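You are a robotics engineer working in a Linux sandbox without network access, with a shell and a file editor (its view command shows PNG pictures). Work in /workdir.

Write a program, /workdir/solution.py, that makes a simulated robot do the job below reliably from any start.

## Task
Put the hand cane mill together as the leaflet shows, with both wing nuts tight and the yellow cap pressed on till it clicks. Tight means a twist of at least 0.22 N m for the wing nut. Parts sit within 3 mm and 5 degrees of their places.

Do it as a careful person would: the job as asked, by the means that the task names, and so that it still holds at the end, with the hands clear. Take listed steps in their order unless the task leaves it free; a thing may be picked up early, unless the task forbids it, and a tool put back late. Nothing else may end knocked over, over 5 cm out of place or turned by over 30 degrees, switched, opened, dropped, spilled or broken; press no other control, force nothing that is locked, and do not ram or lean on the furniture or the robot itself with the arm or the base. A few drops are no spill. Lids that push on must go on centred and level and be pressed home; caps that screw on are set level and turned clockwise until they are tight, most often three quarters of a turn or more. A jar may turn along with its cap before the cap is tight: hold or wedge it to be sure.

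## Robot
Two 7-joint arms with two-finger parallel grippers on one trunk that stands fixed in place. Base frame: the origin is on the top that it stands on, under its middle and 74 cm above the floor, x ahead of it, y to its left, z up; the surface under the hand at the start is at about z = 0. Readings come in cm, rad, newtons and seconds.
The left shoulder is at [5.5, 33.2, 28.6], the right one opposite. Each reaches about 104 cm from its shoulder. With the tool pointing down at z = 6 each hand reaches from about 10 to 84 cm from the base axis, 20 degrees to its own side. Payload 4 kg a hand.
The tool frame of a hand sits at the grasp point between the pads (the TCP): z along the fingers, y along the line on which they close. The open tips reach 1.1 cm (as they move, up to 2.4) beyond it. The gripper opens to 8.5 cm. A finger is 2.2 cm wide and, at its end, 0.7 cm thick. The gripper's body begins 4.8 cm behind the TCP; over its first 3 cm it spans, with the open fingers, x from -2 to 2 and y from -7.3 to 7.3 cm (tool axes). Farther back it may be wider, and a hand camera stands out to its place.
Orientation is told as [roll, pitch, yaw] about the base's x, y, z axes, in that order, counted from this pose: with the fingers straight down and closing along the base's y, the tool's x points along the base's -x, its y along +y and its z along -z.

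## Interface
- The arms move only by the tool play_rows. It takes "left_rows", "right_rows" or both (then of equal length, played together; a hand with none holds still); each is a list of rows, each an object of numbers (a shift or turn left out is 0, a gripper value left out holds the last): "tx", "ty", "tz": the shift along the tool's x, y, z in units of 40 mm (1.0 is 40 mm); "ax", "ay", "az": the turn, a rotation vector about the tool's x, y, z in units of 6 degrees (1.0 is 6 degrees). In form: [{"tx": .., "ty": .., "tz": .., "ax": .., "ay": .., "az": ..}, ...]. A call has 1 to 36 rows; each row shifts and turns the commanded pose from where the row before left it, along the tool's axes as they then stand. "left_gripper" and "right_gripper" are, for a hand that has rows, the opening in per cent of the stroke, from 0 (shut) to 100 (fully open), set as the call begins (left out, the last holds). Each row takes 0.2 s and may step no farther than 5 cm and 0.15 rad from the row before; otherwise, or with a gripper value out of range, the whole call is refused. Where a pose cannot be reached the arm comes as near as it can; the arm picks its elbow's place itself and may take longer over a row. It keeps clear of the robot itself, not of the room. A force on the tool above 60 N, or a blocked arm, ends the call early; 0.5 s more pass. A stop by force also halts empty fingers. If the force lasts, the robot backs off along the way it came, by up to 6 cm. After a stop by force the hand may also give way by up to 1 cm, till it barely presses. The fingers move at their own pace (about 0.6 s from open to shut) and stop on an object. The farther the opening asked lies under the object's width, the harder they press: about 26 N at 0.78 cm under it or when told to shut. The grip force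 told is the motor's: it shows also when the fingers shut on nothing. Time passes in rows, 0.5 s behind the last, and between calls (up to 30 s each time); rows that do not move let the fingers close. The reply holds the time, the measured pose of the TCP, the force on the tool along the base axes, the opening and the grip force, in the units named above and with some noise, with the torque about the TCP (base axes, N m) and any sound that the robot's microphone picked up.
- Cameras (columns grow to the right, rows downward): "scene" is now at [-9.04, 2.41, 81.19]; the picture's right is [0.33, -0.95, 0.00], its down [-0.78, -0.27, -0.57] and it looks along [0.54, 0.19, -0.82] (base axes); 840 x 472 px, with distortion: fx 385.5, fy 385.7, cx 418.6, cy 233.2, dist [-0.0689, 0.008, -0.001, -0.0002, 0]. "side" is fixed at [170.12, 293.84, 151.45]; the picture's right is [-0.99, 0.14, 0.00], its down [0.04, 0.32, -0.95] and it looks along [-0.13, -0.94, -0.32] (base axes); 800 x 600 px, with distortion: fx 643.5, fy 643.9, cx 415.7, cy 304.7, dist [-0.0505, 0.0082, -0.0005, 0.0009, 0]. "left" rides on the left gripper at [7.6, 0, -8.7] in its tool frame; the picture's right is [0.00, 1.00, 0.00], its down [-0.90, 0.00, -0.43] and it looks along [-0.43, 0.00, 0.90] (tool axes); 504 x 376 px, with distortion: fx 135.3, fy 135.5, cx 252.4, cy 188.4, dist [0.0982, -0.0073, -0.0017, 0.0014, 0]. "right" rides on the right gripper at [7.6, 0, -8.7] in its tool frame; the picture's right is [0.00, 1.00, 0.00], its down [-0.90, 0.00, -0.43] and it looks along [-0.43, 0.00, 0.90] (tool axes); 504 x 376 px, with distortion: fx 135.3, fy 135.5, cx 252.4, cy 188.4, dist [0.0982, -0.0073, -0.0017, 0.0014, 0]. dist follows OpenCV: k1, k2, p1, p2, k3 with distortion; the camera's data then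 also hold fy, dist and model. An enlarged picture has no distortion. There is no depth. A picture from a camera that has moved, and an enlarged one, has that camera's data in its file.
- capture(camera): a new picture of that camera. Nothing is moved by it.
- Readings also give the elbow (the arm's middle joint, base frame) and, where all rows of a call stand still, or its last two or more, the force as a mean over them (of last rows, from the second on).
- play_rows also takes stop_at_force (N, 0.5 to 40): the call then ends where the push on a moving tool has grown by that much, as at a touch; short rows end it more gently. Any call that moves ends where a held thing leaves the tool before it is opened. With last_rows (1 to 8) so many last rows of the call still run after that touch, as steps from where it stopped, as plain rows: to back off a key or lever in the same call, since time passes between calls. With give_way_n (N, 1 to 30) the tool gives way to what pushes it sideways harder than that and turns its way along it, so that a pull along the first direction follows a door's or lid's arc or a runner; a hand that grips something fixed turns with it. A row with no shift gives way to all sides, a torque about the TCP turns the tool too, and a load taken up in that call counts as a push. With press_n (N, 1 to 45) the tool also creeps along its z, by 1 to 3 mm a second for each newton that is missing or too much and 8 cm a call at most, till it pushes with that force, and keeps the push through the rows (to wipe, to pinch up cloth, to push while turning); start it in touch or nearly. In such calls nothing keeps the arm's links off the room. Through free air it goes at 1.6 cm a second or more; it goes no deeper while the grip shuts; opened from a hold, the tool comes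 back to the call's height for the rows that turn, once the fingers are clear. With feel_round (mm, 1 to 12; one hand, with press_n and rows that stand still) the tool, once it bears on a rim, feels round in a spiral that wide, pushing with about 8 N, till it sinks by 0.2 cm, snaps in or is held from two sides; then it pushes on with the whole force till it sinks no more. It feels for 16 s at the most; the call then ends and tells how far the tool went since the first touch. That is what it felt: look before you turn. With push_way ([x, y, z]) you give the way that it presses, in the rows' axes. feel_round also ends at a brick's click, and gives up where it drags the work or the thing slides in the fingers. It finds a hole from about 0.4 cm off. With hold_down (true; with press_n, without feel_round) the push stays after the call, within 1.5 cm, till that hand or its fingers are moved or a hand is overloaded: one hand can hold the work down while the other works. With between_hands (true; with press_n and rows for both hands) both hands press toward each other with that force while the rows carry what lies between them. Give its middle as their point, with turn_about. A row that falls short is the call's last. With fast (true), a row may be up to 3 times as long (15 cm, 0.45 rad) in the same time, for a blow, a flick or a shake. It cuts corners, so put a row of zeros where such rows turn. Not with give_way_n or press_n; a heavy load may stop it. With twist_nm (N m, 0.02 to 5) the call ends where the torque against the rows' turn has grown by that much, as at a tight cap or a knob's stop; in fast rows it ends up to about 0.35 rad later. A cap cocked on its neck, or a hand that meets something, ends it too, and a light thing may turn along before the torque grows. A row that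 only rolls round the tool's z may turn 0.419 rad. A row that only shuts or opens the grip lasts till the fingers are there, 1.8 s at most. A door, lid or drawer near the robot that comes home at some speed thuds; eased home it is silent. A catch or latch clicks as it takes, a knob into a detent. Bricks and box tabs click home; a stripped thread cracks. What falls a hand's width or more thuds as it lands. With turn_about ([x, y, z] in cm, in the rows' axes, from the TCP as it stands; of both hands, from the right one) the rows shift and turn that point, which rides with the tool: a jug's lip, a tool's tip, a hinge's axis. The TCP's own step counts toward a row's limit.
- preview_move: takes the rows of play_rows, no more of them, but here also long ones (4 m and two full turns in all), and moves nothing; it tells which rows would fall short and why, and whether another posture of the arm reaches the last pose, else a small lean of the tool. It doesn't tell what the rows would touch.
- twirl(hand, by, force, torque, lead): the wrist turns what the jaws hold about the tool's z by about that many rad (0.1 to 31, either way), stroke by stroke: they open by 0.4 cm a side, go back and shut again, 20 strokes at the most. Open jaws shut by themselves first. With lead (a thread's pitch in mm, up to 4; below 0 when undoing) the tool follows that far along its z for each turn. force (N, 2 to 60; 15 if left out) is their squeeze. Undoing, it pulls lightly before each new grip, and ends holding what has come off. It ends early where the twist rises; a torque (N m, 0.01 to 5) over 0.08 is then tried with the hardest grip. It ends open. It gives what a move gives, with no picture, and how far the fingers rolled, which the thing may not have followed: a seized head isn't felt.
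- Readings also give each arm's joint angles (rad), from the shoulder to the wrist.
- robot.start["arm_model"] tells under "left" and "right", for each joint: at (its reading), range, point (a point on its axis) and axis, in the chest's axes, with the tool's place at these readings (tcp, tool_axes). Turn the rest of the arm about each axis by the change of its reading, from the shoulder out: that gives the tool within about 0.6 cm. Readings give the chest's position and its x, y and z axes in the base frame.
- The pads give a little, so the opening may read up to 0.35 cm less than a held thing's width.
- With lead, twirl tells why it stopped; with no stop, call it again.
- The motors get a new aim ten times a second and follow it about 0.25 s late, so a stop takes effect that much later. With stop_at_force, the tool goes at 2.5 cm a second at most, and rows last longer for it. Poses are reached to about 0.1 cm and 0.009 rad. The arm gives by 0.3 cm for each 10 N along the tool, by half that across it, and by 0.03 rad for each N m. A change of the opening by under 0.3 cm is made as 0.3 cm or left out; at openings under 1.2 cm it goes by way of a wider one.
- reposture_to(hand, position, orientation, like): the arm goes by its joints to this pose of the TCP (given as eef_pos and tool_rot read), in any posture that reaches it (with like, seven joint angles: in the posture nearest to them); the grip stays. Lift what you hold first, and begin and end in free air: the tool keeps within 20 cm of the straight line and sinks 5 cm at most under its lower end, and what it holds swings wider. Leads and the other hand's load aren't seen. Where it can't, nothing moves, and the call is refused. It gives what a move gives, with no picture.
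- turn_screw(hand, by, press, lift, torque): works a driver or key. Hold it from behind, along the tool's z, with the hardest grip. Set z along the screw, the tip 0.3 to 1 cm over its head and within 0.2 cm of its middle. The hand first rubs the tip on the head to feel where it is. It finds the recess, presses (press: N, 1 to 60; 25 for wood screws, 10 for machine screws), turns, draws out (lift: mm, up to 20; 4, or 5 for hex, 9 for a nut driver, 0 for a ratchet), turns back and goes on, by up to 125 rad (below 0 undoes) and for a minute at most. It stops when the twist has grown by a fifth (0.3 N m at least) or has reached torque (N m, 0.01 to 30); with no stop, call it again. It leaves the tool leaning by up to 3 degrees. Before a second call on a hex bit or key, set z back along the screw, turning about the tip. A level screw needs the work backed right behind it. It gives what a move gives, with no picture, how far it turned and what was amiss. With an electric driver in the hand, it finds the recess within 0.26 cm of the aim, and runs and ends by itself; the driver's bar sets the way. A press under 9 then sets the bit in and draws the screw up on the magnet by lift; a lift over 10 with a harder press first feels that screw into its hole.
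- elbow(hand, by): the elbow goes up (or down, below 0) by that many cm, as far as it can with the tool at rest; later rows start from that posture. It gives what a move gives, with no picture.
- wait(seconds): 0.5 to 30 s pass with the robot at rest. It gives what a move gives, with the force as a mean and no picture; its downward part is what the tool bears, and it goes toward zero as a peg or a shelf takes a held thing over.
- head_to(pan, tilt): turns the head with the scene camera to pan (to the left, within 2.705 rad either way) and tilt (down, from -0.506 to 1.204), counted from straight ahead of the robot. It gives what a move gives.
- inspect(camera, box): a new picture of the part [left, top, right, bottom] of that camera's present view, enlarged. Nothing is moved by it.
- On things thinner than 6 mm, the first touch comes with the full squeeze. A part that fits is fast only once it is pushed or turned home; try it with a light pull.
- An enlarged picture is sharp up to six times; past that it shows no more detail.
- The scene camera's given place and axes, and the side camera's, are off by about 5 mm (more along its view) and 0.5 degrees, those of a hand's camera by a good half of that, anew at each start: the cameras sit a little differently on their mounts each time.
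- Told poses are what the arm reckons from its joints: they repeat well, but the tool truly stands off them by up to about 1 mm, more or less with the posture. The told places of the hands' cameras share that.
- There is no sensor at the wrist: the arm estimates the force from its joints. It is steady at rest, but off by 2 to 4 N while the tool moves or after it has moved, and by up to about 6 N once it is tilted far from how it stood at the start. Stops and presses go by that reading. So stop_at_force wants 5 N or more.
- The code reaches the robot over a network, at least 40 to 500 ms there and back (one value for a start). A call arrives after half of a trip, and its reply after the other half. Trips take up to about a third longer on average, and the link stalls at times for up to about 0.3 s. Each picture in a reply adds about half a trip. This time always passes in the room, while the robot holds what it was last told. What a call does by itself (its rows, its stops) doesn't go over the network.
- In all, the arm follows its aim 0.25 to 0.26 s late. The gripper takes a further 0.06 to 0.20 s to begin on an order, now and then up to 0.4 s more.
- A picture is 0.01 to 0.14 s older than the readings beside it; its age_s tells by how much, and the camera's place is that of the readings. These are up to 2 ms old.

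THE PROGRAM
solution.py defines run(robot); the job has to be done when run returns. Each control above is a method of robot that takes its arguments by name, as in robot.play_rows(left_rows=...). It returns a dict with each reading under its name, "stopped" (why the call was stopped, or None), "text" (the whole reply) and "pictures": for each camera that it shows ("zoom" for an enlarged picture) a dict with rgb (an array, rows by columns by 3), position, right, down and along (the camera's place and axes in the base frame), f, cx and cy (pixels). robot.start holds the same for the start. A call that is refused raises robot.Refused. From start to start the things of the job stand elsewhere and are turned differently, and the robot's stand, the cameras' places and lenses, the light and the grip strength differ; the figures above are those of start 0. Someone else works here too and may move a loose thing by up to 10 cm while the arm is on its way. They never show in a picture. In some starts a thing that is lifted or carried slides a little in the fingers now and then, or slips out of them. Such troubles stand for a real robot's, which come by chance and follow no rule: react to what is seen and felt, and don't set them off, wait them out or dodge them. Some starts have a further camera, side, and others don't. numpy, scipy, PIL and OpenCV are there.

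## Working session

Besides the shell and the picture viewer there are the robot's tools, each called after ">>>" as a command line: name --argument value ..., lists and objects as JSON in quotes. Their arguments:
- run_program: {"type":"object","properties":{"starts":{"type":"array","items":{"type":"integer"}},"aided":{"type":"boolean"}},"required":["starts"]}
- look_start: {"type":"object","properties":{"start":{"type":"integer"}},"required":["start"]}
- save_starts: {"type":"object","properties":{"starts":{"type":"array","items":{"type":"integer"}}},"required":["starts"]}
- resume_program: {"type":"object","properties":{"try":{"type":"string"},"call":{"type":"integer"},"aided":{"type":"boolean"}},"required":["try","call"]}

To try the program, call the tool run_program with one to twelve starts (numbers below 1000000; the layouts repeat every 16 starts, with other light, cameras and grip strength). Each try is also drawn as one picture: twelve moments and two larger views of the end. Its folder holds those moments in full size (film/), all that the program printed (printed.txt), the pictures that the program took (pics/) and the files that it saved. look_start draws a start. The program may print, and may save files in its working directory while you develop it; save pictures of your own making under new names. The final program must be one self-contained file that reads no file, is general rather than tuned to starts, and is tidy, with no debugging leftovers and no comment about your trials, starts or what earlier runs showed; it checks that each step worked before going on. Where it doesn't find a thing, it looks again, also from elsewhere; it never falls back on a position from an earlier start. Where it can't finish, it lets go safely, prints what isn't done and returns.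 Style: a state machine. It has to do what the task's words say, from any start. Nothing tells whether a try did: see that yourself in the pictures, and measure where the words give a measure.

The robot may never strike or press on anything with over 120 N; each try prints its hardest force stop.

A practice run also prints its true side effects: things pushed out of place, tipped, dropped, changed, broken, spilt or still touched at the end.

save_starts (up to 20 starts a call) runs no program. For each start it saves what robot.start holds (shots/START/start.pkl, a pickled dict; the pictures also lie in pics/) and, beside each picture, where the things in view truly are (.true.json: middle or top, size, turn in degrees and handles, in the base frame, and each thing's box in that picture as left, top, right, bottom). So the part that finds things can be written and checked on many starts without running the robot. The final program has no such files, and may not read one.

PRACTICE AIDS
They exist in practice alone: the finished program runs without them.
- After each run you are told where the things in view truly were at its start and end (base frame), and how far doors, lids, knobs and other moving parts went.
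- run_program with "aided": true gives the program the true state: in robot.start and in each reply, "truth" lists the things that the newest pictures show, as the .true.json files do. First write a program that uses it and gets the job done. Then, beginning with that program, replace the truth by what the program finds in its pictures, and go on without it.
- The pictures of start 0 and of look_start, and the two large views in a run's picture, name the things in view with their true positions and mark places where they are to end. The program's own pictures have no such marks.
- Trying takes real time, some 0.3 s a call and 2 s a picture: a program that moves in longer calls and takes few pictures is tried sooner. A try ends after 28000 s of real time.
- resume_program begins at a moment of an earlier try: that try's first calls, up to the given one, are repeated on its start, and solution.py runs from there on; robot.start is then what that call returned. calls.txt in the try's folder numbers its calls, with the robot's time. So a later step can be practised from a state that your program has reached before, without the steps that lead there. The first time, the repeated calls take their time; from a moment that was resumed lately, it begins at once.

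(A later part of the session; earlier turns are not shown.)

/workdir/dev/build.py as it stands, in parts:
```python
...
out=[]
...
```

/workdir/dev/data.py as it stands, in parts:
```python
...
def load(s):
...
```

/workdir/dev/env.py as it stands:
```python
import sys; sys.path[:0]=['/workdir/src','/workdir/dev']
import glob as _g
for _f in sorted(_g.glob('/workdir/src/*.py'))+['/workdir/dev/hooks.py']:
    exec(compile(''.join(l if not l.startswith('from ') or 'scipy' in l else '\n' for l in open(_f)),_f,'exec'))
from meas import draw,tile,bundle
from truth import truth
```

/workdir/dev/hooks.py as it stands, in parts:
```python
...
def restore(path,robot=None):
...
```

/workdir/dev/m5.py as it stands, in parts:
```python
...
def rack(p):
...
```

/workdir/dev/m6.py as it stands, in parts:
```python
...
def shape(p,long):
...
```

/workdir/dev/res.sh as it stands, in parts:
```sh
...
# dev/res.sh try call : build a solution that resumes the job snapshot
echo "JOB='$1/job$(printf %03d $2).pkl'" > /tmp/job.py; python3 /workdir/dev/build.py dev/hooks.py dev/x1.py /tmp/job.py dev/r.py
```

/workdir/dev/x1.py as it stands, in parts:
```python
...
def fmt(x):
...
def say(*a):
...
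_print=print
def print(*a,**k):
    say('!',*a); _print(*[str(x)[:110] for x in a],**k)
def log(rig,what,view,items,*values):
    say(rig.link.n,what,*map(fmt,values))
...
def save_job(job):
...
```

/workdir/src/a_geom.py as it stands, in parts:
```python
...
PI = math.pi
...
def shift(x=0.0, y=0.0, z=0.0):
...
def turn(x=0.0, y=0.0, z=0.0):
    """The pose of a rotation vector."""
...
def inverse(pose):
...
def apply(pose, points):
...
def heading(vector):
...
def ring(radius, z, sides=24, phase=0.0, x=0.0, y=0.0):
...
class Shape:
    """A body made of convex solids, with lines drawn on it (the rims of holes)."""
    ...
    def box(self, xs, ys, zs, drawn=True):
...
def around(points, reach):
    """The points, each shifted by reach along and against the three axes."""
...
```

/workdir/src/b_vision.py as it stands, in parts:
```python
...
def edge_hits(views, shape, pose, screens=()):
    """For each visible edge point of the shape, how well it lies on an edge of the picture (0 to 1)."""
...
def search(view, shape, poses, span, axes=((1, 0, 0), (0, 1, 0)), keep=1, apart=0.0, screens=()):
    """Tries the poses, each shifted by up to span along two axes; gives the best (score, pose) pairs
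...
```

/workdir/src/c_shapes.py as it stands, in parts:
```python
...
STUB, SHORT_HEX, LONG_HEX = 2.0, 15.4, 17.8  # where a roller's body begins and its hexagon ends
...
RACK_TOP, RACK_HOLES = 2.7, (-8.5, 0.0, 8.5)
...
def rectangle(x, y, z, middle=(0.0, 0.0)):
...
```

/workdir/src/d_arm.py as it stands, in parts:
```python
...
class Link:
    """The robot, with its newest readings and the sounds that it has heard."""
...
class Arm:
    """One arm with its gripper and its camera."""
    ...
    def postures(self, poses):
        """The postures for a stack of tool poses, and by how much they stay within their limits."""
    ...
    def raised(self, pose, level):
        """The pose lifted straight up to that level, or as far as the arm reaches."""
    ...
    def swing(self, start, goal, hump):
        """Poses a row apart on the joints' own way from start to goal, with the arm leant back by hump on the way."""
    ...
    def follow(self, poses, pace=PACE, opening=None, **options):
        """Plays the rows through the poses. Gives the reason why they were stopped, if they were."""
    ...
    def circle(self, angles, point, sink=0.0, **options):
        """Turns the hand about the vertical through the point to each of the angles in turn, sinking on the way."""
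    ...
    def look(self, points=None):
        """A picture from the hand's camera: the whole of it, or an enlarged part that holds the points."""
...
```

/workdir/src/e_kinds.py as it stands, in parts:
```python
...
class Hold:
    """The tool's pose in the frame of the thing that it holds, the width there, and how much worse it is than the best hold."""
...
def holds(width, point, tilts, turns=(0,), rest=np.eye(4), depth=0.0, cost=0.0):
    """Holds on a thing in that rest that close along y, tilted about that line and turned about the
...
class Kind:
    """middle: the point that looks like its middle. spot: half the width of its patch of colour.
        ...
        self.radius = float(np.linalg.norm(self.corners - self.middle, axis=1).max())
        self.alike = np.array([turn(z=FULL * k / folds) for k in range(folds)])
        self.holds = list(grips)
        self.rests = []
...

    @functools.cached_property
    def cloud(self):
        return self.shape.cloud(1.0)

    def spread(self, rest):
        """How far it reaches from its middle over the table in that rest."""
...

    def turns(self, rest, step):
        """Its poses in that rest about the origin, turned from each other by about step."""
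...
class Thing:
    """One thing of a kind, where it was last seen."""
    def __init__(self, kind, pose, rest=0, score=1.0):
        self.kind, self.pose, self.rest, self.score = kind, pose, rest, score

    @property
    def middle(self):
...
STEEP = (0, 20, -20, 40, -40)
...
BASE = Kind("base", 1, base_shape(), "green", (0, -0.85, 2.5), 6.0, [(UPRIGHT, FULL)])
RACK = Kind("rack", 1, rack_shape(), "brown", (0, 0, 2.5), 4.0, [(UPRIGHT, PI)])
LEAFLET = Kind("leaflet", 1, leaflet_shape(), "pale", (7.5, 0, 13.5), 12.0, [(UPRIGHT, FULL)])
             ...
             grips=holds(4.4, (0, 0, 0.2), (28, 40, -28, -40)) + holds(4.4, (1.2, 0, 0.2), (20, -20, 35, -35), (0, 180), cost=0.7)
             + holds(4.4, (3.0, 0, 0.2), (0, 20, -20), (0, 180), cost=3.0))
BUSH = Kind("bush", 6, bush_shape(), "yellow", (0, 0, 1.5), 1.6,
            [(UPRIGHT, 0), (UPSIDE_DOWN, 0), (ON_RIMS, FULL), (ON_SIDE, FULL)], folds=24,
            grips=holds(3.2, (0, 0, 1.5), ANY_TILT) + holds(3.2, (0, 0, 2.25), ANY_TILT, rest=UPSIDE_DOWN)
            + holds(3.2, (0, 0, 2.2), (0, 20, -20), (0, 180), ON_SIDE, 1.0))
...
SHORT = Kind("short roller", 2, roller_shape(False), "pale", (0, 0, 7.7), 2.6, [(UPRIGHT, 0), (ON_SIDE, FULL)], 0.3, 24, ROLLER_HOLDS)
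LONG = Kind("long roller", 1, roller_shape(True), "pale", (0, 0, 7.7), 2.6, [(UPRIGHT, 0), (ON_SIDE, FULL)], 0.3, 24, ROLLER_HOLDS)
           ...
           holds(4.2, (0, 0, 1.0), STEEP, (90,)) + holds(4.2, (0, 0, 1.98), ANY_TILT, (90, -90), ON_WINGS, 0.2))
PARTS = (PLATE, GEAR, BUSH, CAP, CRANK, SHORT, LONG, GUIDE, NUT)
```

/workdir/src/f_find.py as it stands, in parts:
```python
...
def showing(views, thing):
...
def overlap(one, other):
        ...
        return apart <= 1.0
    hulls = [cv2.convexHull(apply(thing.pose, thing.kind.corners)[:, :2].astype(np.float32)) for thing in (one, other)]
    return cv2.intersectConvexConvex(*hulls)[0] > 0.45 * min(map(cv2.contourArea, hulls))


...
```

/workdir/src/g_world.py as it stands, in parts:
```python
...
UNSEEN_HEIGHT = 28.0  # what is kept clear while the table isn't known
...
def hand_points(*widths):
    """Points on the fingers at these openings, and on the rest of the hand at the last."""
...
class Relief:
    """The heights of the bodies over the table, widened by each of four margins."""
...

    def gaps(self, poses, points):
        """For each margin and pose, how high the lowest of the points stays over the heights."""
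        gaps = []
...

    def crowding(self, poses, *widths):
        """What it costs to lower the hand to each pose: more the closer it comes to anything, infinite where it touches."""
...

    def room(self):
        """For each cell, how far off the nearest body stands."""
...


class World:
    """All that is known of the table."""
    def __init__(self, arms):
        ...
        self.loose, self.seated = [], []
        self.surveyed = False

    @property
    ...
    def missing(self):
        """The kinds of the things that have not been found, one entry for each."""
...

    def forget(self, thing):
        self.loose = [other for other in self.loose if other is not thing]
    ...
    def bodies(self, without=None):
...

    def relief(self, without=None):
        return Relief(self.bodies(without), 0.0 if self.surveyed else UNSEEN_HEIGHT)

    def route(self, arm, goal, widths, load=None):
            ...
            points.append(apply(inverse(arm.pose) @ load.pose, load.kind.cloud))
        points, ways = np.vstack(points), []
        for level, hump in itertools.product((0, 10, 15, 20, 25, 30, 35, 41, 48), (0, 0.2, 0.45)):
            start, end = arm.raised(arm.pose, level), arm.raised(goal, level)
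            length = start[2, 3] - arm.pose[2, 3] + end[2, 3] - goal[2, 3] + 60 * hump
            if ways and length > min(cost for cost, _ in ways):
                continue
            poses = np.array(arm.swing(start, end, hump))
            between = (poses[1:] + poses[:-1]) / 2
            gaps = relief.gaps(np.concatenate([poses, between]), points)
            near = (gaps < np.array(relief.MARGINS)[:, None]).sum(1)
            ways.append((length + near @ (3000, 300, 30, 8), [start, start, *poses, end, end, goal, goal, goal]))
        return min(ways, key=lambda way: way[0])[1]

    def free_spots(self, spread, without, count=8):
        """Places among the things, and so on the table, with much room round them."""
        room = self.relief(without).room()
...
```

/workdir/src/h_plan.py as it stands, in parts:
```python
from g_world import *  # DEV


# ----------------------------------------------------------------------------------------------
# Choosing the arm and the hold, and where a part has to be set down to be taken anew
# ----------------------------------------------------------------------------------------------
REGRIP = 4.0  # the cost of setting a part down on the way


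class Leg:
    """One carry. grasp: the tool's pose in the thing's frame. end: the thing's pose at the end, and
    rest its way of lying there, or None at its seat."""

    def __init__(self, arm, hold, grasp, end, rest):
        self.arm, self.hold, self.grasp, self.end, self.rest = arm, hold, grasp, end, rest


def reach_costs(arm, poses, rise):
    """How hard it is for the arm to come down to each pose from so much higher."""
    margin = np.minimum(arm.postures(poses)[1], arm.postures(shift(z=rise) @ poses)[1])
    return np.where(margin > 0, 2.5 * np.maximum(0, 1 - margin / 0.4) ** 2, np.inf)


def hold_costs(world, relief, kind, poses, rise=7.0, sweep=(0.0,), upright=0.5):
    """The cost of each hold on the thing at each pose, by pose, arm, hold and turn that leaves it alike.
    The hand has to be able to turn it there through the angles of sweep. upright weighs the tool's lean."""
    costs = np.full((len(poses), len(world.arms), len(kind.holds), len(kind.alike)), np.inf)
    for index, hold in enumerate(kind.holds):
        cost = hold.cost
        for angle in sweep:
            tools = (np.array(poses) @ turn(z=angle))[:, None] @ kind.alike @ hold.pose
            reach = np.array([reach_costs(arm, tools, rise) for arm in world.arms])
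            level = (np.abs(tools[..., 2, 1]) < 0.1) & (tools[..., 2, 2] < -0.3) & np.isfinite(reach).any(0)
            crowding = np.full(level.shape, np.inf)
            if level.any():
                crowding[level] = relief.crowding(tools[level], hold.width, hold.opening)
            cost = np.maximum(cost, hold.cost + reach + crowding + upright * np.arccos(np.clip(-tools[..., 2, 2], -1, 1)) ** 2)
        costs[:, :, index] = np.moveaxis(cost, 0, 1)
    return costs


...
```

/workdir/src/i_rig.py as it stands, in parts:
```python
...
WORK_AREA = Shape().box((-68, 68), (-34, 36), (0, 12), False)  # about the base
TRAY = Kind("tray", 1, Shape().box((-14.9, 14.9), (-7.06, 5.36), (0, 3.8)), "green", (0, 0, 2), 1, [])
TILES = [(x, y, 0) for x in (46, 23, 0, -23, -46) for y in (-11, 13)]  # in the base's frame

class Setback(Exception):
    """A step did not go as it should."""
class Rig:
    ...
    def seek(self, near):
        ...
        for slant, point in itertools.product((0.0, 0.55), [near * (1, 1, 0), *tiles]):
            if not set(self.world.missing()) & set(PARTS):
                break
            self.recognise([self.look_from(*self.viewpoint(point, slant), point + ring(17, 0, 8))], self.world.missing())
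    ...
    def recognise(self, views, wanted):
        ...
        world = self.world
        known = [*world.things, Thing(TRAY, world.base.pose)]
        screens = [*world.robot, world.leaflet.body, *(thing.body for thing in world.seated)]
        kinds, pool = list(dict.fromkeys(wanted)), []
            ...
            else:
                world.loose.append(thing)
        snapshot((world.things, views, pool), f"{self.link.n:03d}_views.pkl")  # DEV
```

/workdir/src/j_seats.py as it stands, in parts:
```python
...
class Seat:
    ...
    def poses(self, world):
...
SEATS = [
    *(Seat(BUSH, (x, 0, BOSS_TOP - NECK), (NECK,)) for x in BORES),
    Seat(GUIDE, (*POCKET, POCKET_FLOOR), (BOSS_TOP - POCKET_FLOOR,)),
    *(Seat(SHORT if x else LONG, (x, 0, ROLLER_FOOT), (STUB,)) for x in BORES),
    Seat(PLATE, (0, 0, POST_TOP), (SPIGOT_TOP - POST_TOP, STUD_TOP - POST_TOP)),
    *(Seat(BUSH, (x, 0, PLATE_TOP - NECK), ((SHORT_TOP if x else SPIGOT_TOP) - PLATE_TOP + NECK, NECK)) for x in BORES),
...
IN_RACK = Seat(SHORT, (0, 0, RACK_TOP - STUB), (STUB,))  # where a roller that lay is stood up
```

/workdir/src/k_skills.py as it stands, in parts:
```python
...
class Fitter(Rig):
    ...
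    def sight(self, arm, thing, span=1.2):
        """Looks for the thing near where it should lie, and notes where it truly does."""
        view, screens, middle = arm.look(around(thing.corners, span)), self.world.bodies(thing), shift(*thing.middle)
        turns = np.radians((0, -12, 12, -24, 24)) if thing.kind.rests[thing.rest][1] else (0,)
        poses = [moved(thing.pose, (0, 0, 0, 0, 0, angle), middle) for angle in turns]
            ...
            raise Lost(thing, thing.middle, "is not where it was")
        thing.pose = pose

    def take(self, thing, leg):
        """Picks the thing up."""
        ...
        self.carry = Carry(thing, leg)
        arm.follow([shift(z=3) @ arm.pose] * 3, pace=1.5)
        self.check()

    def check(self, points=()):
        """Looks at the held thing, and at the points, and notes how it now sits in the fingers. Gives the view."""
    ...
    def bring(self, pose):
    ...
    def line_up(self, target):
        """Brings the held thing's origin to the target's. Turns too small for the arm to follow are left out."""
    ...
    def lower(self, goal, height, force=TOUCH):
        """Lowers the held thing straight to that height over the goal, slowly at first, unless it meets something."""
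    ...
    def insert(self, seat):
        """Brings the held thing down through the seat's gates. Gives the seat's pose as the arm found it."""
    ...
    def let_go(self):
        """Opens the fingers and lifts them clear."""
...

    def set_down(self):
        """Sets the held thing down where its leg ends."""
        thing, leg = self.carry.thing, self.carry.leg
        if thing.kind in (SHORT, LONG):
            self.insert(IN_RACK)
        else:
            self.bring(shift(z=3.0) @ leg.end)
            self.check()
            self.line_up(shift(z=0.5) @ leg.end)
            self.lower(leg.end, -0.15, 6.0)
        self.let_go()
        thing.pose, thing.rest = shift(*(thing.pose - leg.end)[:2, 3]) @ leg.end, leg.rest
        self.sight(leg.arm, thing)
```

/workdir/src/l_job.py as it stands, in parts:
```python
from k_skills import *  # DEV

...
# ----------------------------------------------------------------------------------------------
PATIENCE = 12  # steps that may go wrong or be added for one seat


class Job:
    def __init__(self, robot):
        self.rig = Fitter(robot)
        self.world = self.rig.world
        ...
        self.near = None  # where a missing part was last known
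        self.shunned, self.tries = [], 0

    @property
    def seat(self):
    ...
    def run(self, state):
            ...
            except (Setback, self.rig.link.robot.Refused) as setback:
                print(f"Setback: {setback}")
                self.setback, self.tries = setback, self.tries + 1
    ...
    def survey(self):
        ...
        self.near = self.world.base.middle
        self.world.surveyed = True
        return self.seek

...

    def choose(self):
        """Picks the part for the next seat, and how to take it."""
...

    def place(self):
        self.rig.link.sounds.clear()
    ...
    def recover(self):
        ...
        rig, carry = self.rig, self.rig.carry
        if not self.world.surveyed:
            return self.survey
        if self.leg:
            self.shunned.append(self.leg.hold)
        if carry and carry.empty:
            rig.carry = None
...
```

View /tmp/m.png

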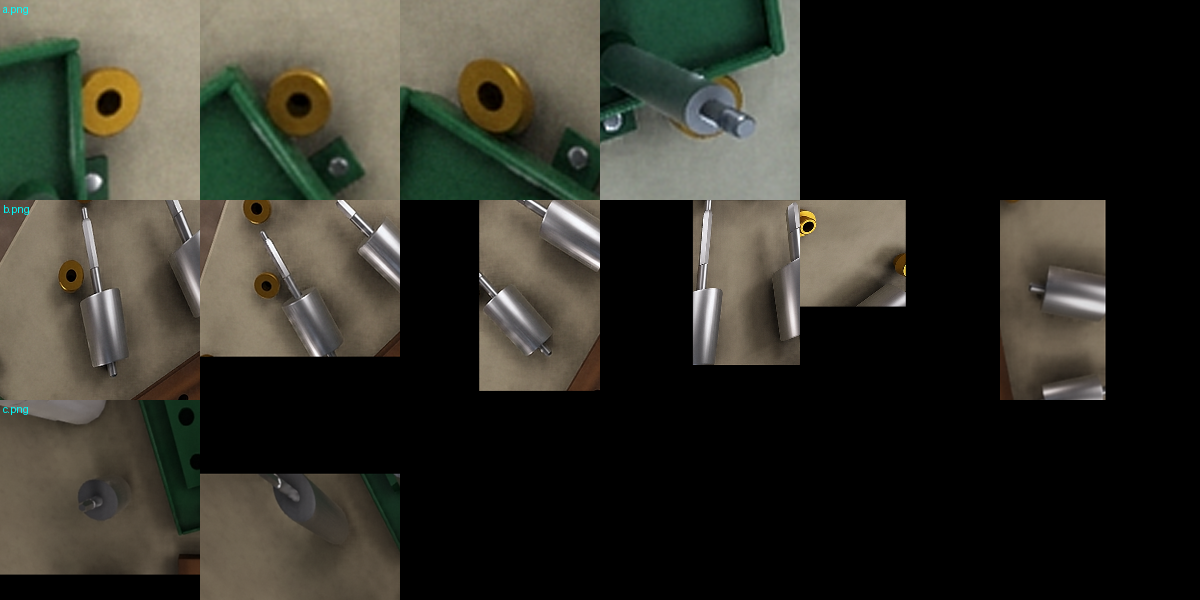

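```bash
cd /workdir && cp -r src /tmp/src_bak1 && python3 - <<'EOF'
def sub(p,a,b,n=1):
    s=open(p).read(); assert s.count(a)>=1,(p,a); open(p,'w').write(s.replace(a,b) if n==0 else s.replace(a,b,n))
sub('src/f_find.py','''    hulls = [cv2.convexHull(apply(thing.pose, thing.kind.corners)[:, :2].astype(np.float32)) for thing in (one, other)]
    return cv2.intersectConvexConvex(*hulls)[0] > 0.45 * min(map(cv2.contourArea, hulls))
''','''    middle, prints = min(one, other, key=lambda thing: thing.kind.radius).middle, np.zeros((2, 160, 160), np.uint8)
    for footprint, thing in zip(prints, (one, other)):
        for corners in thing.kind.shape.corners:
            cv2.fillConvexPoly(footprint, cv2.convexHull(((apply(thing.pose, corners) - middle)[:, :2] * 5 + 80).astype(np.int32)), 1)
    return prints.all(0).sum() > 0.4 * prints.sum((1, 2)).min()
''')
s=open('src/f_find.py').read()
s+='''

def longness(views, roller, screens=()):
    """How much better the long roller's shaft explains the edges there than the short one's."""
    long, short = ((edge_hits(views, kind.shape, roller.pose, screens) - 0.4).sum() for kind in (LONG, SHORT))
    return long - short
'''
open('src/f_find.py','w').write(s)

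sub('src/e_kinds.py','''        self.kind, self.pose, self.rest, self.score = kind, pose, rest, score
''','''        self.kind, self.pose, self.rest, self.score = kind, pose, rest, score
        self.longness = 0.0
''')
sub('src/e_kinds.py','''    def spread(self''','''    @functools.cached_property
    def fine_cloud(self):
        return self.shape.cloud(0.25)

    def spread(self''')
sub('src/e_kinds.py','''             + holds(4.4, (3.0, 0, 0.2), (0, 20, -20), (0, 180), cost=3.0))''','''             + holds(4.4, (0, 0, 0.35), (0,)))''')
sub('src/e_kinds.py','''PARTS = (''','''ROLLERS = (LONG, SHORT)
PARTS = (''')

p='src/g_world.py'
s=open(p).read()
a=s.index('    def gaps(self'); b=s.index('    def crowding')
s=s[:a]+'''    def clearances(self, poses, points):
        """For each margin, pose and point, how high the point stays over the heights."""
        placed = np.asarray(poses, np.float32)[:, :3] @ np.c_[points, np.ones(len(points))].T.astype(np.float32)
        x, y = (np.clip((placed[:, k] - self.CORNER[k]) / self.CELL + 0.5, 0, self.SIZE[k] - 1).astype(int) for k in (0, 1))
        return placed[:, 2] - self.heights[:, x, y]

    def gaps(self, poses, points):
        """For each margin and pose, the least of the points' clearances."""
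        return np.hstack([self.clearances(poses[start:start + 200], points).min(2) for start in range(0, len(poses), 200)])

'''+s[b:]
a=s.index('    def room(self)'); b=s.index('class World')
s=s[:a]+'''    def free_spots(self, outline, count=20):
        """The places within the outline that have the most room round them."""
        within = np.zeros(self.SIZE, np.uint8)
        cv2.fillConvexPoly(within, ((outline - self.CORNER) / self.CELL)[:, ::-1].astype(np.int32), 1)
        free, inside = (cv2.distanceTransform(mask, cv2.DIST_L2, 5) * self.CELL for mask in (np.uint8(self.heights[0] == 0), within))
        room, spots = np.minimum(free, 2 * inside - 2.0), []
        while len(spots) < count and room.max() > 4.0:
            cell = np.unravel_index(room.argmax(), room.shape)
            spots.append(self.CORNER + np.array(cell) * self.CELL)
            cv2.circle(room, (int(cell[1]), int(cell[0])), round(11 / self.CELL), 0, -1)
        return spots


'''+s[b:]
s=s[:s.index('\n    def free_spots(self, spread')]
s=s.replace('''        self.surveyed = False
''','''        self.top = None  # the outline of what is known to be table, once it has been looked over
        self.shunned = []  # poses of the tool at which something went wrong
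''')
s=s.replace('''    def forget(self, thing):''','''    def note_top(self):
        feet = np.vstack([apply(self.base.pose, rectangle(25, 20, 0)), *(thing.corners for thing in self.things)])
        self.top = cv2.convexHull(feet[feet[:, 2] < 1.0, :2].astype(np.float32))[:, 0]

    def on_top(self, points):
        return all(cv2.pointPolygonTest(self.top, (float(x), float(y)), False) > 0 for x, y, _ in points)

    def sort_rollers(self):
        """Lets the loose roller that looks the longest count as the long one."""
        rollers = sorted((thing for thing in self.loose if thing.kind in ROLLERS), key=lambda roller: -roller.longness)
        for roller, kind in zip(rollers, sorted((roller.kind for roller in rollers), key=ROLLERS.index)):
            roller.kind = kind

    def forget(self, thing):''')
s=s.replace('''    def relief(self, without=None):
        return Relief(self.bodies(without), 0.0 if self.surveyed else UNSEEN_HEIGHT)
''','''    def relief(self, without=None):
        return Relief(self.bodies(without), UNSEEN_HEIGHT if self.top is None else 0.0)
''')
open(p,'w').write(s)

open('src/h_plan.py','w').write('''from g_world import *  # DEV


# ----------------------------------------------------------------------------------------------
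# Choosing the arm and the hold, and where a part has to be set down to be taken anew
# ----------------------------------------------------------------------------------------------
REGRIP = 4.0  # the cost of setting a part down on the way
NUDGES = np.vstack([ring(length, 0, 12) for length in (3.0, 5.5, 9.0)])


class Leg:
    """One carry or drag. grasp: the tool's pose in the thing's frame. end: the thing's pose at the end,
    and rest its way of lying there, or None at its seat."""

    def __init__(self, arm, hold, grasp, end, rest, dragged=False):
        self.arm, self.hold, self.grasp, self.end, self.rest, self.dragged = arm, hold, grasp, end, rest, dragged


def reach_costs(arm, poses, rise):
    """How hard it is for the arm to come down to each pose from so much higher."""
    margin = np.minimum(arm.postures(poses)[1], arm.postures(shift(z=rise) @ poses)[1])
    return np.where(margin > 0, 2.5 * np.maximum(0, 1 - margin / 0.4) ** 2, np.inf)


def tool_costs(world, relief, tools, hold, rise=7.0, upright=0.5):
    """For each arm, the cost of the hold at each of the tool's poses. upright weighs the tool's lean."""
    costs = np.full((len(world.arms), *tools.shape[:-2]), np.inf)
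    usable = (np.abs(tools[..., 2, 1]) < 0.1) & (tools[..., 2, 2] < -0.3)
    costs[:, usable] = [reach_costs(arm, tools[usable], rise) for arm in world.arms]
    usable &= np.isfinite(costs).any(0)
    if usable.any():
        tools = tools[usable]
        lean = np.arccos(np.clip(-tools[:, 2, 2], -1, 1))
        failed = sum(np.abs((tools - tool) * (3, 3, 3, 1)).max((1, 2)) < 1.0 for tool in world.shunned)
        costs[:, usable] += hold.cost + relief.crowding(tools, hold.width, hold.opening) + upright * lean ** 2 + 3.0 * failed
    return costs


def hold_costs(world, relief, kind, poses, sweep=(0.0,), **options):
    """The cost of each hold on the thing at each pose, by pose, arm, hold and turn that leaves it alike.
    The hand has to be able to turn it there through the angles of sweep."""
    placed = np.array([(np.array(poses) @ turn(z=angle))[:, None] @ kind.alike for angle in sweep])
    costs = np.array([tool_costs(world, relief, placed @ hold.pose, hold, **options).max(1) for hold in kind.holds])
    return costs.transpose(2, 1, 0, 3)


def stands(world, relief, thing, nudges=()):
    """The (pose, rest) pairs in which the thing can be set down: at a free spot, nudged, or in the rack."""
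    kind = thing.kind
    rests = range(kind in ROLLERS, len(kind.rests))
    stops = [(shift(*nudge) @ thing.pose, thing.rest) for nudge in nudges if thing.rest in rests]
    stops += [(shift(*spot) @ pose, rest) for spot in relief.free_spots(world.top) for rest in rests for pose in kind.turns(rest, PI / 4)]
    clear = relief.gaps([pose for pose, _ in stops], kind.cloud)[2] > -0.1 if stops else []
    stops = [(pose, rest) for (pose, rest), free in zip(stops, clear) if free and world.on_top(apply(pose, kind.cloud[::10]))]
    if kind in ROLLERS and world.rack:
        others = [other.middle for other in world.loose if other is not thing]
        holes = [world.rack.pose @ shift(x=x, z=RACK_TOP - STUB) for x in RACK_HOLES]
        stops += [(hole, 0) for hole in holes if all(np.linalg.norm((other - hole[:3, 3])[:2]) > 6 for other in others)]
    return stops


def pinches(thing):
    """Holds that do for dragging the thing as it lies. The less squarely the pads meet it, the worse they are."""
    cloud, found = apply(thing.pose, thing.kind.fine_cloud), []
    lengthwise = heading(np.linalg.eigh(np.cov(cloud[:, :2].T))[1][:, 1])
    for yaw in lengthwise + np.arange(12) * PI / 12:
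        local = apply(turn(z=-yaw), cloud)
        for x in np.arange(local[:, 0].min() + 0.5, local[:, 0].max() - 0.4, 0.5 + 0.05 * thing.kind.radius):
            band = local[np.abs(local[:, 0] - x) < 1.1]
            low, high = band[:, 1].min(), band[:, 1].max()
            one, other = band[band[:, 1] < low + 0.06], band[band[:, 1] > high - 0.06]
            skew = max(0, one[:, 0].min() - other[:, 0].max(), other[:, 0].min() - one[:, 0].max())
            inside = min(np.abs(one[:, 0] - x).min(), np.abs(other[:, 0] - x).min()) < 0.8
            if high - low < 6.5 and skew * thing.kind.radius < 4 and inside:
                point = x, (low + high) / 2, max(0.25, min(one[:, 2].max(), other[:, 2].max()) - 1.0)
                cost = skew + 0.05 * abs(x - local[:, 0].mean())
                for hold in holds(math.ceil((high - low) * 5) / 5, point, STEEP, (0, 180), cost=cost):
                    found.append(Hold(inverse(thing.pose) @ turn(z=yaw) @ hold.pose, hold.width, hold.cost))
    itself = Relief([thing.body])
    return [hold for hold in found if itself.gaps([thing.pose @ hold.pose], np.vstack(hand_points(hold.opening + 0.6)))[0, 0] > 0.1]


def plan_drag(world, relief, thing, stops, remaining):
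    """The cost and leg of the best drag to one of the stops, from each of which the rest of the way costs remaining."""
    near = [k for k, (pose, _) in enumerate(stops) if np.allclose(pose[:3, :3], thing.pose[:3, :3]) and np.linalg.norm(pose - thing.pose) < 10]
    best = np.inf, None
    if near:
        ways = np.array([np.linspace(thing.pose, stops[k][0], 7) for k in near])
        buried = (relief.clearances(ways.reshape(-1, 4, 4), thing.kind.cloud)[0] < -0.1).sum(1).reshape(len(near), -1)
        remaining = remaining[near] + np.where((buried <= buried[:, :1]).all(1), 0.1 * buried[:, 1:].any(1), np.inf)
        for hold in pinches(thing):
            if tool_costs(world, relief, ways[0, :1] @ hold.pose, hold).min() + remaining.min() < best[0]:
                costs = tool_costs(world, relief, ways @ hold.pose, hold).max(2) + remaining
                arm, end = np.unravel_index(costs.argmin(), costs.shape)
                if costs.min() < best[0]:
                    best = costs.min(), Leg(world.arms[arm], hold, hold.pose, ways[end, -1], thing.rest, True)
    return best


def plan(world, thing, seat, coming=()):
    """The cost of bringing the thing to the seat, and the first leg. With coming, the bodies that
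    are to be fitted before it, that leg only makes it ready."""
    kind, now, then = thing.kind, world.relief(thing), Relief([*world.bodies(thing), *coming])
    taking = hold_costs(world, now, kind, [thing.pose])[0]
    ends = [(pose, None) for pose in seat.poses(world)]
    leaving = hold_costs(world, then, kind, [pose for pose, _ in ends], seat.sweep, rise=seat.rise, upright=seat.upright)
    totals = taking.min(2) + leaving.min(3) + (np.inf if coming else 0)
    if totals.min() > REGRIP and (stops := stands(world, then, thing, NUDGES)):
        standing = hold_costs(world, then, kind, [pose for pose, _ in stops])
        onward = leaving.min((0, 3))
        for _ in range(3):
            remaining = REGRIP + (standing.min(3) + onward).min((1, 2))
            onward = np.minimum(onward, (standing.min(3) + remaining[:, None, None]).min(0))
        ends, leaving = ends + stops, np.concatenate([leaving, standing + remaining[:, None, None, None]])
        totals = np.concatenate([totals, taking.min(2) + leaving[-len(stops):].min(3)])
        if taking.min() > REGRIP or np.isinf(totals.min()):
            cost, leg = plan_drag(world, now, thing, stops, remaining)
            if cost < totals.min():
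                return cost, leg
    end, arm, hold = np.unravel_index(totals.argmin(), totals.shape)
    taken, left = kind.alike[taking[arm, hold].argmin()], kind.alike[leaving[end, arm, hold].argmin()]
    pose, rest = ends[end]
    return totals.min(), Leg(world.arms[arm], kind.holds[hold], taken @ kind.holds[hold].pose, pose @ left @ inverse(taken), rest)


def plan_aside(world, carry):
    """The best leg that sets the held thing down again, or None."""
    thing, leg = carry.thing, carry.leg
    kind, relief = thing.kind, world.relief(thing)
    stops = stands(world, relief, thing)
    if leg.dragged or not stops:
        return None
    ends = np.array([pose for pose, _ in stops])[:, None] @ kind.alike
    costs = tool_costs(world, relief, ends @ leg.grasp, leg.hold)[world.arms.index(leg.arm)]
    stop, left = np.unravel_index(costs.argmin(), costs.shape)
    return Leg(leg.arm, leg.hold, leg.grasp, ends[stop, left], stops[stop][1]) if np.isfinite(costs.min()) else None


def hemmed_in(world, thing, coming):
    """Whether the thing will be hard to take once the coming bodies stand on the mill, and was not before."""
    fixed = [*world.robot, *(other.body for other in world.things if other not in world.loose)]
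    now, then = (hold_costs(world, Relief(bodies), thing.kind, [thing.pose]).min() for bodies in (fixed, [*fixed, *coming]))
    return then >= now + 2.0
''')
EOF
cat > dev/t_plan.py <<'EOF'
exec(open('/workdir/dev/env.py').read())
import glob,time
class FR:
    def __init__(s,n): s.start=pickle.load(open(f'/workdir/shots/{n}/start.pkl','rb'))
def world(s):
    link=Link(FR(s)); W=World([Arm(link,'left'),Arm(link,'right')])
    f=[f for d in sorted(glob.glob('/workdir/runs/*_start*')) if int(d.split('start')[-1])%16==s for f in (glob.glob(d+'/world.pkl') or sorted(glob.glob(d+'/0[345]?_views.pkl'))[:1])]
    if not f: return None
    for t in restore(f[-1])[0]:
        if t.kind in(BASE,RACK,LEAFLET): setattr(W,t.kind.name,t)
        else: W.loose.append(t)
    if s==8:
        for t in W.loose:
            if t.kind is BUSH and t.rest==2: t.rest=0; t.pose=shift(44.22,8.34)
    W.note_top()
    return W
tilt=lambda T:round(math.degrees(math.acos(min(1,-T[2,2]))))
def simulate(W):
    job=Job.__new__(Job); job.world=W; job.early=0; out=[]; n=0; slow=0
    while len(W.seated)<len(SEATS):
        t0=time.time(); cost,leg,th=job.best_step(); seat=job.seat; n+=1; slow=max(slow,time.time()-t0)
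        if not np.isfinite(cost) or n>45:
            out.append(seat.kind.name+' FAIL'); n=0
            th=th or [t for t in W.loose if t.kind is seat.kind][0]
        elif leg.rest is not None or cost>2.5:
            out.append(f"{'*' if th.kind is not seat.kind else ''}{th.kind.name[:4]} {leg.arm.side[0]}{cost:.1f}{'D' if leg.dragged else ''}({tilt(th.pose@leg.grasp)}>{tilt(leg.end@leg.grasp)}{'' if leg.rest is None else 'r%d'%leg.rest})")
        if np.isfinite(cost) and leg.rest is not None and n: th.pose=leg.end; th.rest=leg.rest; continue
        W.loose.remove(th); th.pose=seat.poses(W)[0]; W.seated.append(th)
    return f'{slow:.0f}s '+'; '.join(out)
if __name__=='__main__':
  for s in map(int,sys.argv[1:]):
    W=world(s)
    if W is not None: _print(s,simulate(W),flush=True)
EOF
```

```text
(no output)
```

```bash
cd /workdir && cat > dev/sub.py <<'EOF'
def sub(p,a,b):
    p='/workdir/src/'+p+'.py'; s=open(p).read(); assert s.count(a)==1,(p,a,s.count(a)); open(p,'w').write(s.replace(a,b))
def cut(p,a,b,new):
    p='/workdir/src/'+p+'.py'; s=open(p).read(); assert s.count(a)==1,(p,a,s.count(a)); i=s.index(a); j=s.index(b,i+1) if b else len(s); open(p,'w').write(s[:i]+new+s[j:])
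EOF
python3 - <<'EOF'
exec(open('/workdir/dev/sub.py').read())
cut('l_job','PATIENCE = 12','\n\nclass Job','''PATIENCE = 12  # steps that may go wrong or be added for one seat
EARLY_MOVES = 10  # how often parts may be taken before their turn
''')
sub('l_job','''        self.shunned, self.tries = [], 0

    @property''','''        self.tries = self.early = 0

    @property''')
sub('l_job','''        self.world.surveyed = True
''','''        self.world.note_top()
''')
cut('l_job','    def choose(self):','    def place(self):','''    def best_step(self):
        """The cost, leg and part of the next step: for a part that later ones would hem in, else for the next seat."""
        world, todo = self.world, SEATS[len(self.world.seated):]
        for thing in world.loose if self.early < EARLY_MOVES else ():
            last = max(k for k, seat in enumerate(todo) if seat.kind is thing.kind)
            coming = [(seat.kind.shape, seat.poses(world)[0]) for seat in todo[:last]]
            if hemmed_in(world, thing, coming):
                cost, leg = plan(world, thing, self.seat) if thing.kind is self.seat.kind else plan(world, thing, todo[last], coming)
                if np.isfinite(cost):
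                    self.early += 1
                    return cost, leg, thing
        plans = [(*plan(world, thing, self.seat), thing) for thing in world.loose if thing.kind is self.seat.kind]
        return min(plans, key=lambda option: option[0], default=(np.inf, None, None))

    def choose(self):
        if len(self.world.seated) == len(SEATS):
            return self.finish
        save_job(self)  # DEV
        cost, self.leg, self.thing = self.best_step()
        log(self.rig, "CHOOSE", None, None, len(self.world.seated), self.seat.kind.name, float(cost), self.leg and (self.thing.kind.name, fmt(self.thing.middle), self.leg.arm.side, self.leg.dragged, round(math.degrees(math.acos(min(1, -(self.thing.pose @ self.leg.grasp)[2, 2])))), self.thing.rest, self.leg.rest), self.rig.link.readings["clock"])  # DEV
        return self.pick if np.isfinite(cost) else self.give_up

    def pick(self):
        self.rig.take(self.thing, self.leg)
        return self.place if self.leg.rest is None else self.restand

    def restand(self):
        self.tries += 1
        self.rig.set_down()
        return self.choose if self.tries <= PATIENCE else self.give_up

''')
sub('l_job','''        self.shunned, self.tries = [], 0
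        return self.choose''','''        self.world.shunned, self.tries = [], 0
        return self.choose''')
sub('l_job','''        if not self.world.surveyed:
            return self.survey
        if self.leg:
            self.shunned.append(self.leg.hold)
''','''        if self.world.top is None:
            return self.survey
        if self.leg:
            self.world.shunned.append(self.leg.arm.pose)
''')
sub('i_rig','''            if not set(self.world.missing()) & set(PARTS):
''','''            if not self.world.missing():
''')
sub('i_rig','''TRAY = Kind("tray", 1, Shape().box((-14.9, 14.9), (-7.06, 5.36), (0, 3.8)), "green", (0, 0, 2), 1, [])
''','')
sub('i_rig','''        known = [*world.things, Thing(TRAY, world.base.pose)]
''','''        known = world.things
''')
sub('i_rig','''                world.loose.append(thing)
''','''                world.loose.append(thing)
            if thing.kind in ROLLERS:
                thing.longness = longness(showing(views, thing), thing)
        world.sort_rollers()
''')
cut('g_world','        points, ways = np.vstack(points), []','        return min(ways','''        points, ways = np.vstack(points), []
        tallest = max((thing.corners[:, 2].max() for thing in self.loose if thing is not load), default=0)  # any may have been moved
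        for level, hump in itertools.product((0, 10, 15, 20, 25, 30, 35, 41, 48), (0, 0.2, 0.45)):
            start, end = arm.raised(arm.pose, level), arm.raised(goal, level)
            length = start[2, 3] - arm.pose[2, 3] + end[2, 3] - goal[2, 3] + 60 * hump
            if ways and length > min(cost for cost, _ in ways):
                continue
            poses = np.array(arm.swing(start, end, hump))
            gaps = relief.gaps(np.concatenate([poses, (poses[1:] + poses[:-1]) / 2]), points)
            near = (gaps < np.array(relief.MARGINS)[:, None]).sum(1)
            low = ((poses[:, 2, :3] @ points.T).min(1) + poses[:, 2, 3] < tallest + 1.0).sum()
            ways.append((length + near @ (3000, 300, 30, 8) + 10 * low, [start, start, *poses, end, end, goal, goal, goal]))
''')
sub('k_skills','''        thing.pose = pose

    def take''','''        thing.pose, kind = pose, thing.kind
        if kind in ROLLERS:
            thing.longness = longness([view], thing, screens)
            log(self, "longness", None, None, kind.name, thing.longness)  # DEV
            self.world.sort_rollers()
        if thing.kind is not kind:
            raise Setback(f"that is not the {kind.name}")

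    def take''')
sub('k_skills','''        arm.follow([shift(z=3) @ arm.pose] * 3, pace=1.5)
        self.check()
''','''        if not leg.dragged:
            arm.follow([shift(z=3) @ arm.pose] * 3, pace=1.5)
            self.check()
''')
cut('k_skills','    def set_down(self):',None,'''    def set_down(self):
        """Sets the held thing down where its leg ends, or drags it there."""
        thing, leg = self.carry.thing, self.carry.leg
        if leg.dragged:
            leg.arm.follow([shift(*(leg.end - thing.pose)[:2, 3], 0.1) @ leg.arm.pose] * 2, pace=0.5, stop_at_force=15)
        elif thing.kind in ROLLERS and leg.rest == 0:
            self.insert(IN_RACK)
        else:
            self.bring(shift(z=3.0) @ leg.end)
            self.check()
            self.line_up(shift(z=0.5) @ leg.end)
            self.lower(leg.end, -0.15, 6.0)
        self.let_go()
        thing.pose, thing.rest = shift(*(thing.pose - leg.end)[:2, 3]) @ leg.end, leg.rest
        self.sight(leg.arm, thing)
''')
sub('k_skills','''        view, screens, middle = arm.look(around(thing.corners, span)), self.world.bodies(thing), shift(*thing.middle)
''','''        extent = apply(thing.pose, LONG.corners) if thing.kind in ROLLERS else thing.corners
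        view, screens, middle = arm.look(around(extent, span)), self.world.bodies(thing), shift(*thing.middle)
''')
EOF
(time python3 dev/t_plan.py 0 1 2 3 4 5 6) > /tmp/p1.txt 2>&1 & python3 dev/t_plan.py 7 8 9 11 12 13 14 > /tmp/p2.txt 2>&1; wait; cat /tmp/p1.txt /tmp/p2.txt
```

```text
Traceback (most recent call last):
  File "/workdir/dev/t_plan.py", line 33, in <module>
    if W is not None: _print(s,simulate(W),flush=True)
                      ^^^^^^
NameError: name '_print' is not defined. Did you mean: 'print'?

real	0m0.678s
user	0m0.522s
sys	0m0.085s
Traceback (most recent call last):
  File "/workdir/dev/t_plan.py", line 33, in <module>
    if W is not None: _print(s,simulate(W),flush=True)
                      ^^^^^^
NameError: name '_print' is not defined. Did you mean: 'print'?
```

```bash
cd /workdir && sed -i 's/_print(/print(/' dev/t_plan.py && export OMP_NUM_THREADS=1 OPENBLAS_NUM_THREADS=1; (time python3 dev/t_plan.py 0 1 2 3 4 5 6) > /tmp/p1.txt 2>&1 & python3 dev/t_plan.py 7 8 9 11 12 13 14 > /tmp/p2.txt 2>&1; wait; cat /tmp/p1.txt /tmp/p2.txt
```

```text
0 3s *plat l8.1D(20>20r0); *wing l12.1D(20>20r1); shor l6.2(25>65r0); plat l3.2(20>20); wing l7.0(47>66r0); wing l10.9(0>0r1); wing l6.9(47>66r0); gear l4.0(40>40); cap r4.7(20>20r0)
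1 1s *plat r7.6D(20>20r0); shor l7.3(35>55r0); plat l2.9(20>20); bush r6.9(40>50r3); wing l11.1(0>0r1); wing r7.1(47>66r0); wing l13.2(40>40r1); wing l8.1(47>66r0)
2 1s plat l2.9(20>20); bush r3.1(20>20); wing l7.9(47>66r0); wing l11.2(0>0r1); wing l6.9(47>66r0)
3 1s *plat l7.4D(20>20r0); plat r2.9(20>20); wing l6.9(47>66r0); wing l11.4(20>20r1); wing l7.3(47>66r0); gear l3.7(40>40); cran r6.4(20>20r0); cap l4.4(20>20r0)
4 1s *wing l18.5D(20>20r1); shor l8.5(0>0r1); shor l3.5(70>20); plat l2.9(20>20); wing l7.9(47>66r0); wing l11.1(20>20r1); wing l6.9(47>66r0)
5 1s shor r5.3(70>20); plat l2.9(20>20); bush r2.9(20>20); wing l8.0(47>66r0); wing l11.3(20>20r1); wing r6.9(47>66r0); gear r6.9(20>20r0); cap l4.4(20>20r0)
6 1s shor l3.2(20>20); plat l5.3(20>20); wing l8.1(47>66r0); wing l10.9(47>66r0); gear l2.6(40>40); cran l3.7(20>20)

real	1m3.010s
user	1m2.644s
sys	0m0.120s
7 2s plat l3.0(20>20); wing l8.7(47>66r0); wing l11.3(0>0r1); wing r7.3(47>66r0); gear r6.7(0>0r0); cap l4.4(20>20r0)
8 1s *shor l16.2D(20>20r1); shor l4.7(70>20); plat l3.2(20>20); bush l3.2(40>40); wing l8.2(47>66r0); wing l10.9(0>0r1); wing l6.9(47>66r0); gear l3.3(40>40); cap l4.7(20>20r0)
9 1s shor r6.4(25>65r0); plat l4.2(20>20); wing l7.1(47>66r0); wing l10.9(0>0r1); wing r6.9(47>66r0)
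11 2s shor l6.5(35>55r0); shor r7.3(25>65r0); plat l4.0(20>20); bush r8.2(55>35r3); bush l3.3(50>40); wing l8.4(47>66r0); wing l14.2(20>20r1); wing l9.7(47>66r0); cran l4.2(20>20)
12 2s shor r12.7(0>0r1); shor r5.6(70>20); plat l2.9(20>20); bush r5.1(5>5r2); wing l10.9(0>0r1); wing r6.9(47>66r0); wing l11.0(0>0r1); wing r6.9(47>66r0); gear r3.2(20>20)
13 1s *plat l8.2D(20>20r0); shor l6.0(35>55r0); plat l3.2(20>20); bush r3.8(20>20); wing l6.9(47>66r0); wing l12.2(47>47r1); wing l7.0(47>66r0)
14 1s plat r2.9(20>20); wing l8.2(47>66r0); wing l11.7(20>20r1); wing l7.3(47>66r0); gear r7.2(0>0r0)
```

```bash
cd /workdir && python3 - <<'EOF'
p='dev/x1.py'; s=open(p).read()
s=s.replace("say('!',*a); _print(*[str(x)[:110] for x in a],**k)","say('!',*a)\n    if not str(a[0]).startswith(('Setb','stray')): _print(*[str(x)[:110] for x in a],**k)")
open(p,'w').write(s)
print(open(p).read()[:300])
EOF
cat > dev/sum.py <<'EOF'
# sum.py run-number(s): one paragraph for each try: setbacks, retries and odd sits
import sys,glob,re
for n in sys.argv[1:]:
  for d in sorted(glob.glob(f'/workdir/runs/{n}*'),key=lambda d:int(d.split('start')[-1])):
    L=open(d+'/log.txt').read().splitlines(); out=[]; seat=None; lows=0; last=''
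    for l in L:
        w=l.split()
        if not w: continue
        if w[0].isdigit(): last=w[0]
        if len(w)>1 and w[1]=='CHOOSE':
            seat=w[2]; lows=0
        elif w[0]=='!' and w[1]!='strayed': out.append(f'[{last} s{seat}] '+' '.join(w[1:]).replace('Setback: ','')[:70])
        elif len(w)>1 and w[1]=='lower' and w[2]=='True' and float(w[3])>1.0: out.append(f'[{last} s{seat}] stuck{w[3]}')
        elif len(w)>3 and w[1]=='*' and not('snap' in l and seat=='17'): out.append(f'[{last} s{seat}] '+' '.join(w[3:])[:60])
        elif len(w)>2 and w[1]=='sits':
            v=[float(x) for x in re.search(r'\[(.*)\]',l).group(1).split()]
            if float(w[2])<0.5 or max(map(abs,v[:3]))>0.3: out.append(f'[{last} s{seat}] sits '+' '.join(w[2:6]))
        elif 'Error' in l: out.append(l[:100])
    print(d.split('/')[-1],f'calls {last}:','; '.join(out)[:1500])
EOF
python3 dev/build.py dev/hooks.py dev/x1.py
```

```text
def delta(a,b): return np.r_[(b[:3,3]-a[:3,3]),rotvec(b@inverse(a))*100].round(2)
def fmt(x):
    if isinstance(x,np.ndarray): return '['+' '.join(f'{v:.2f}'.replace('0.','.',1) if abs(v)<1 else f'{v:.1f}' for v in x)+']'
    return f'{x:.2f}' if isinstance(x,float) else str(x)
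_out=[]
def say(*a):

1876 lines
```

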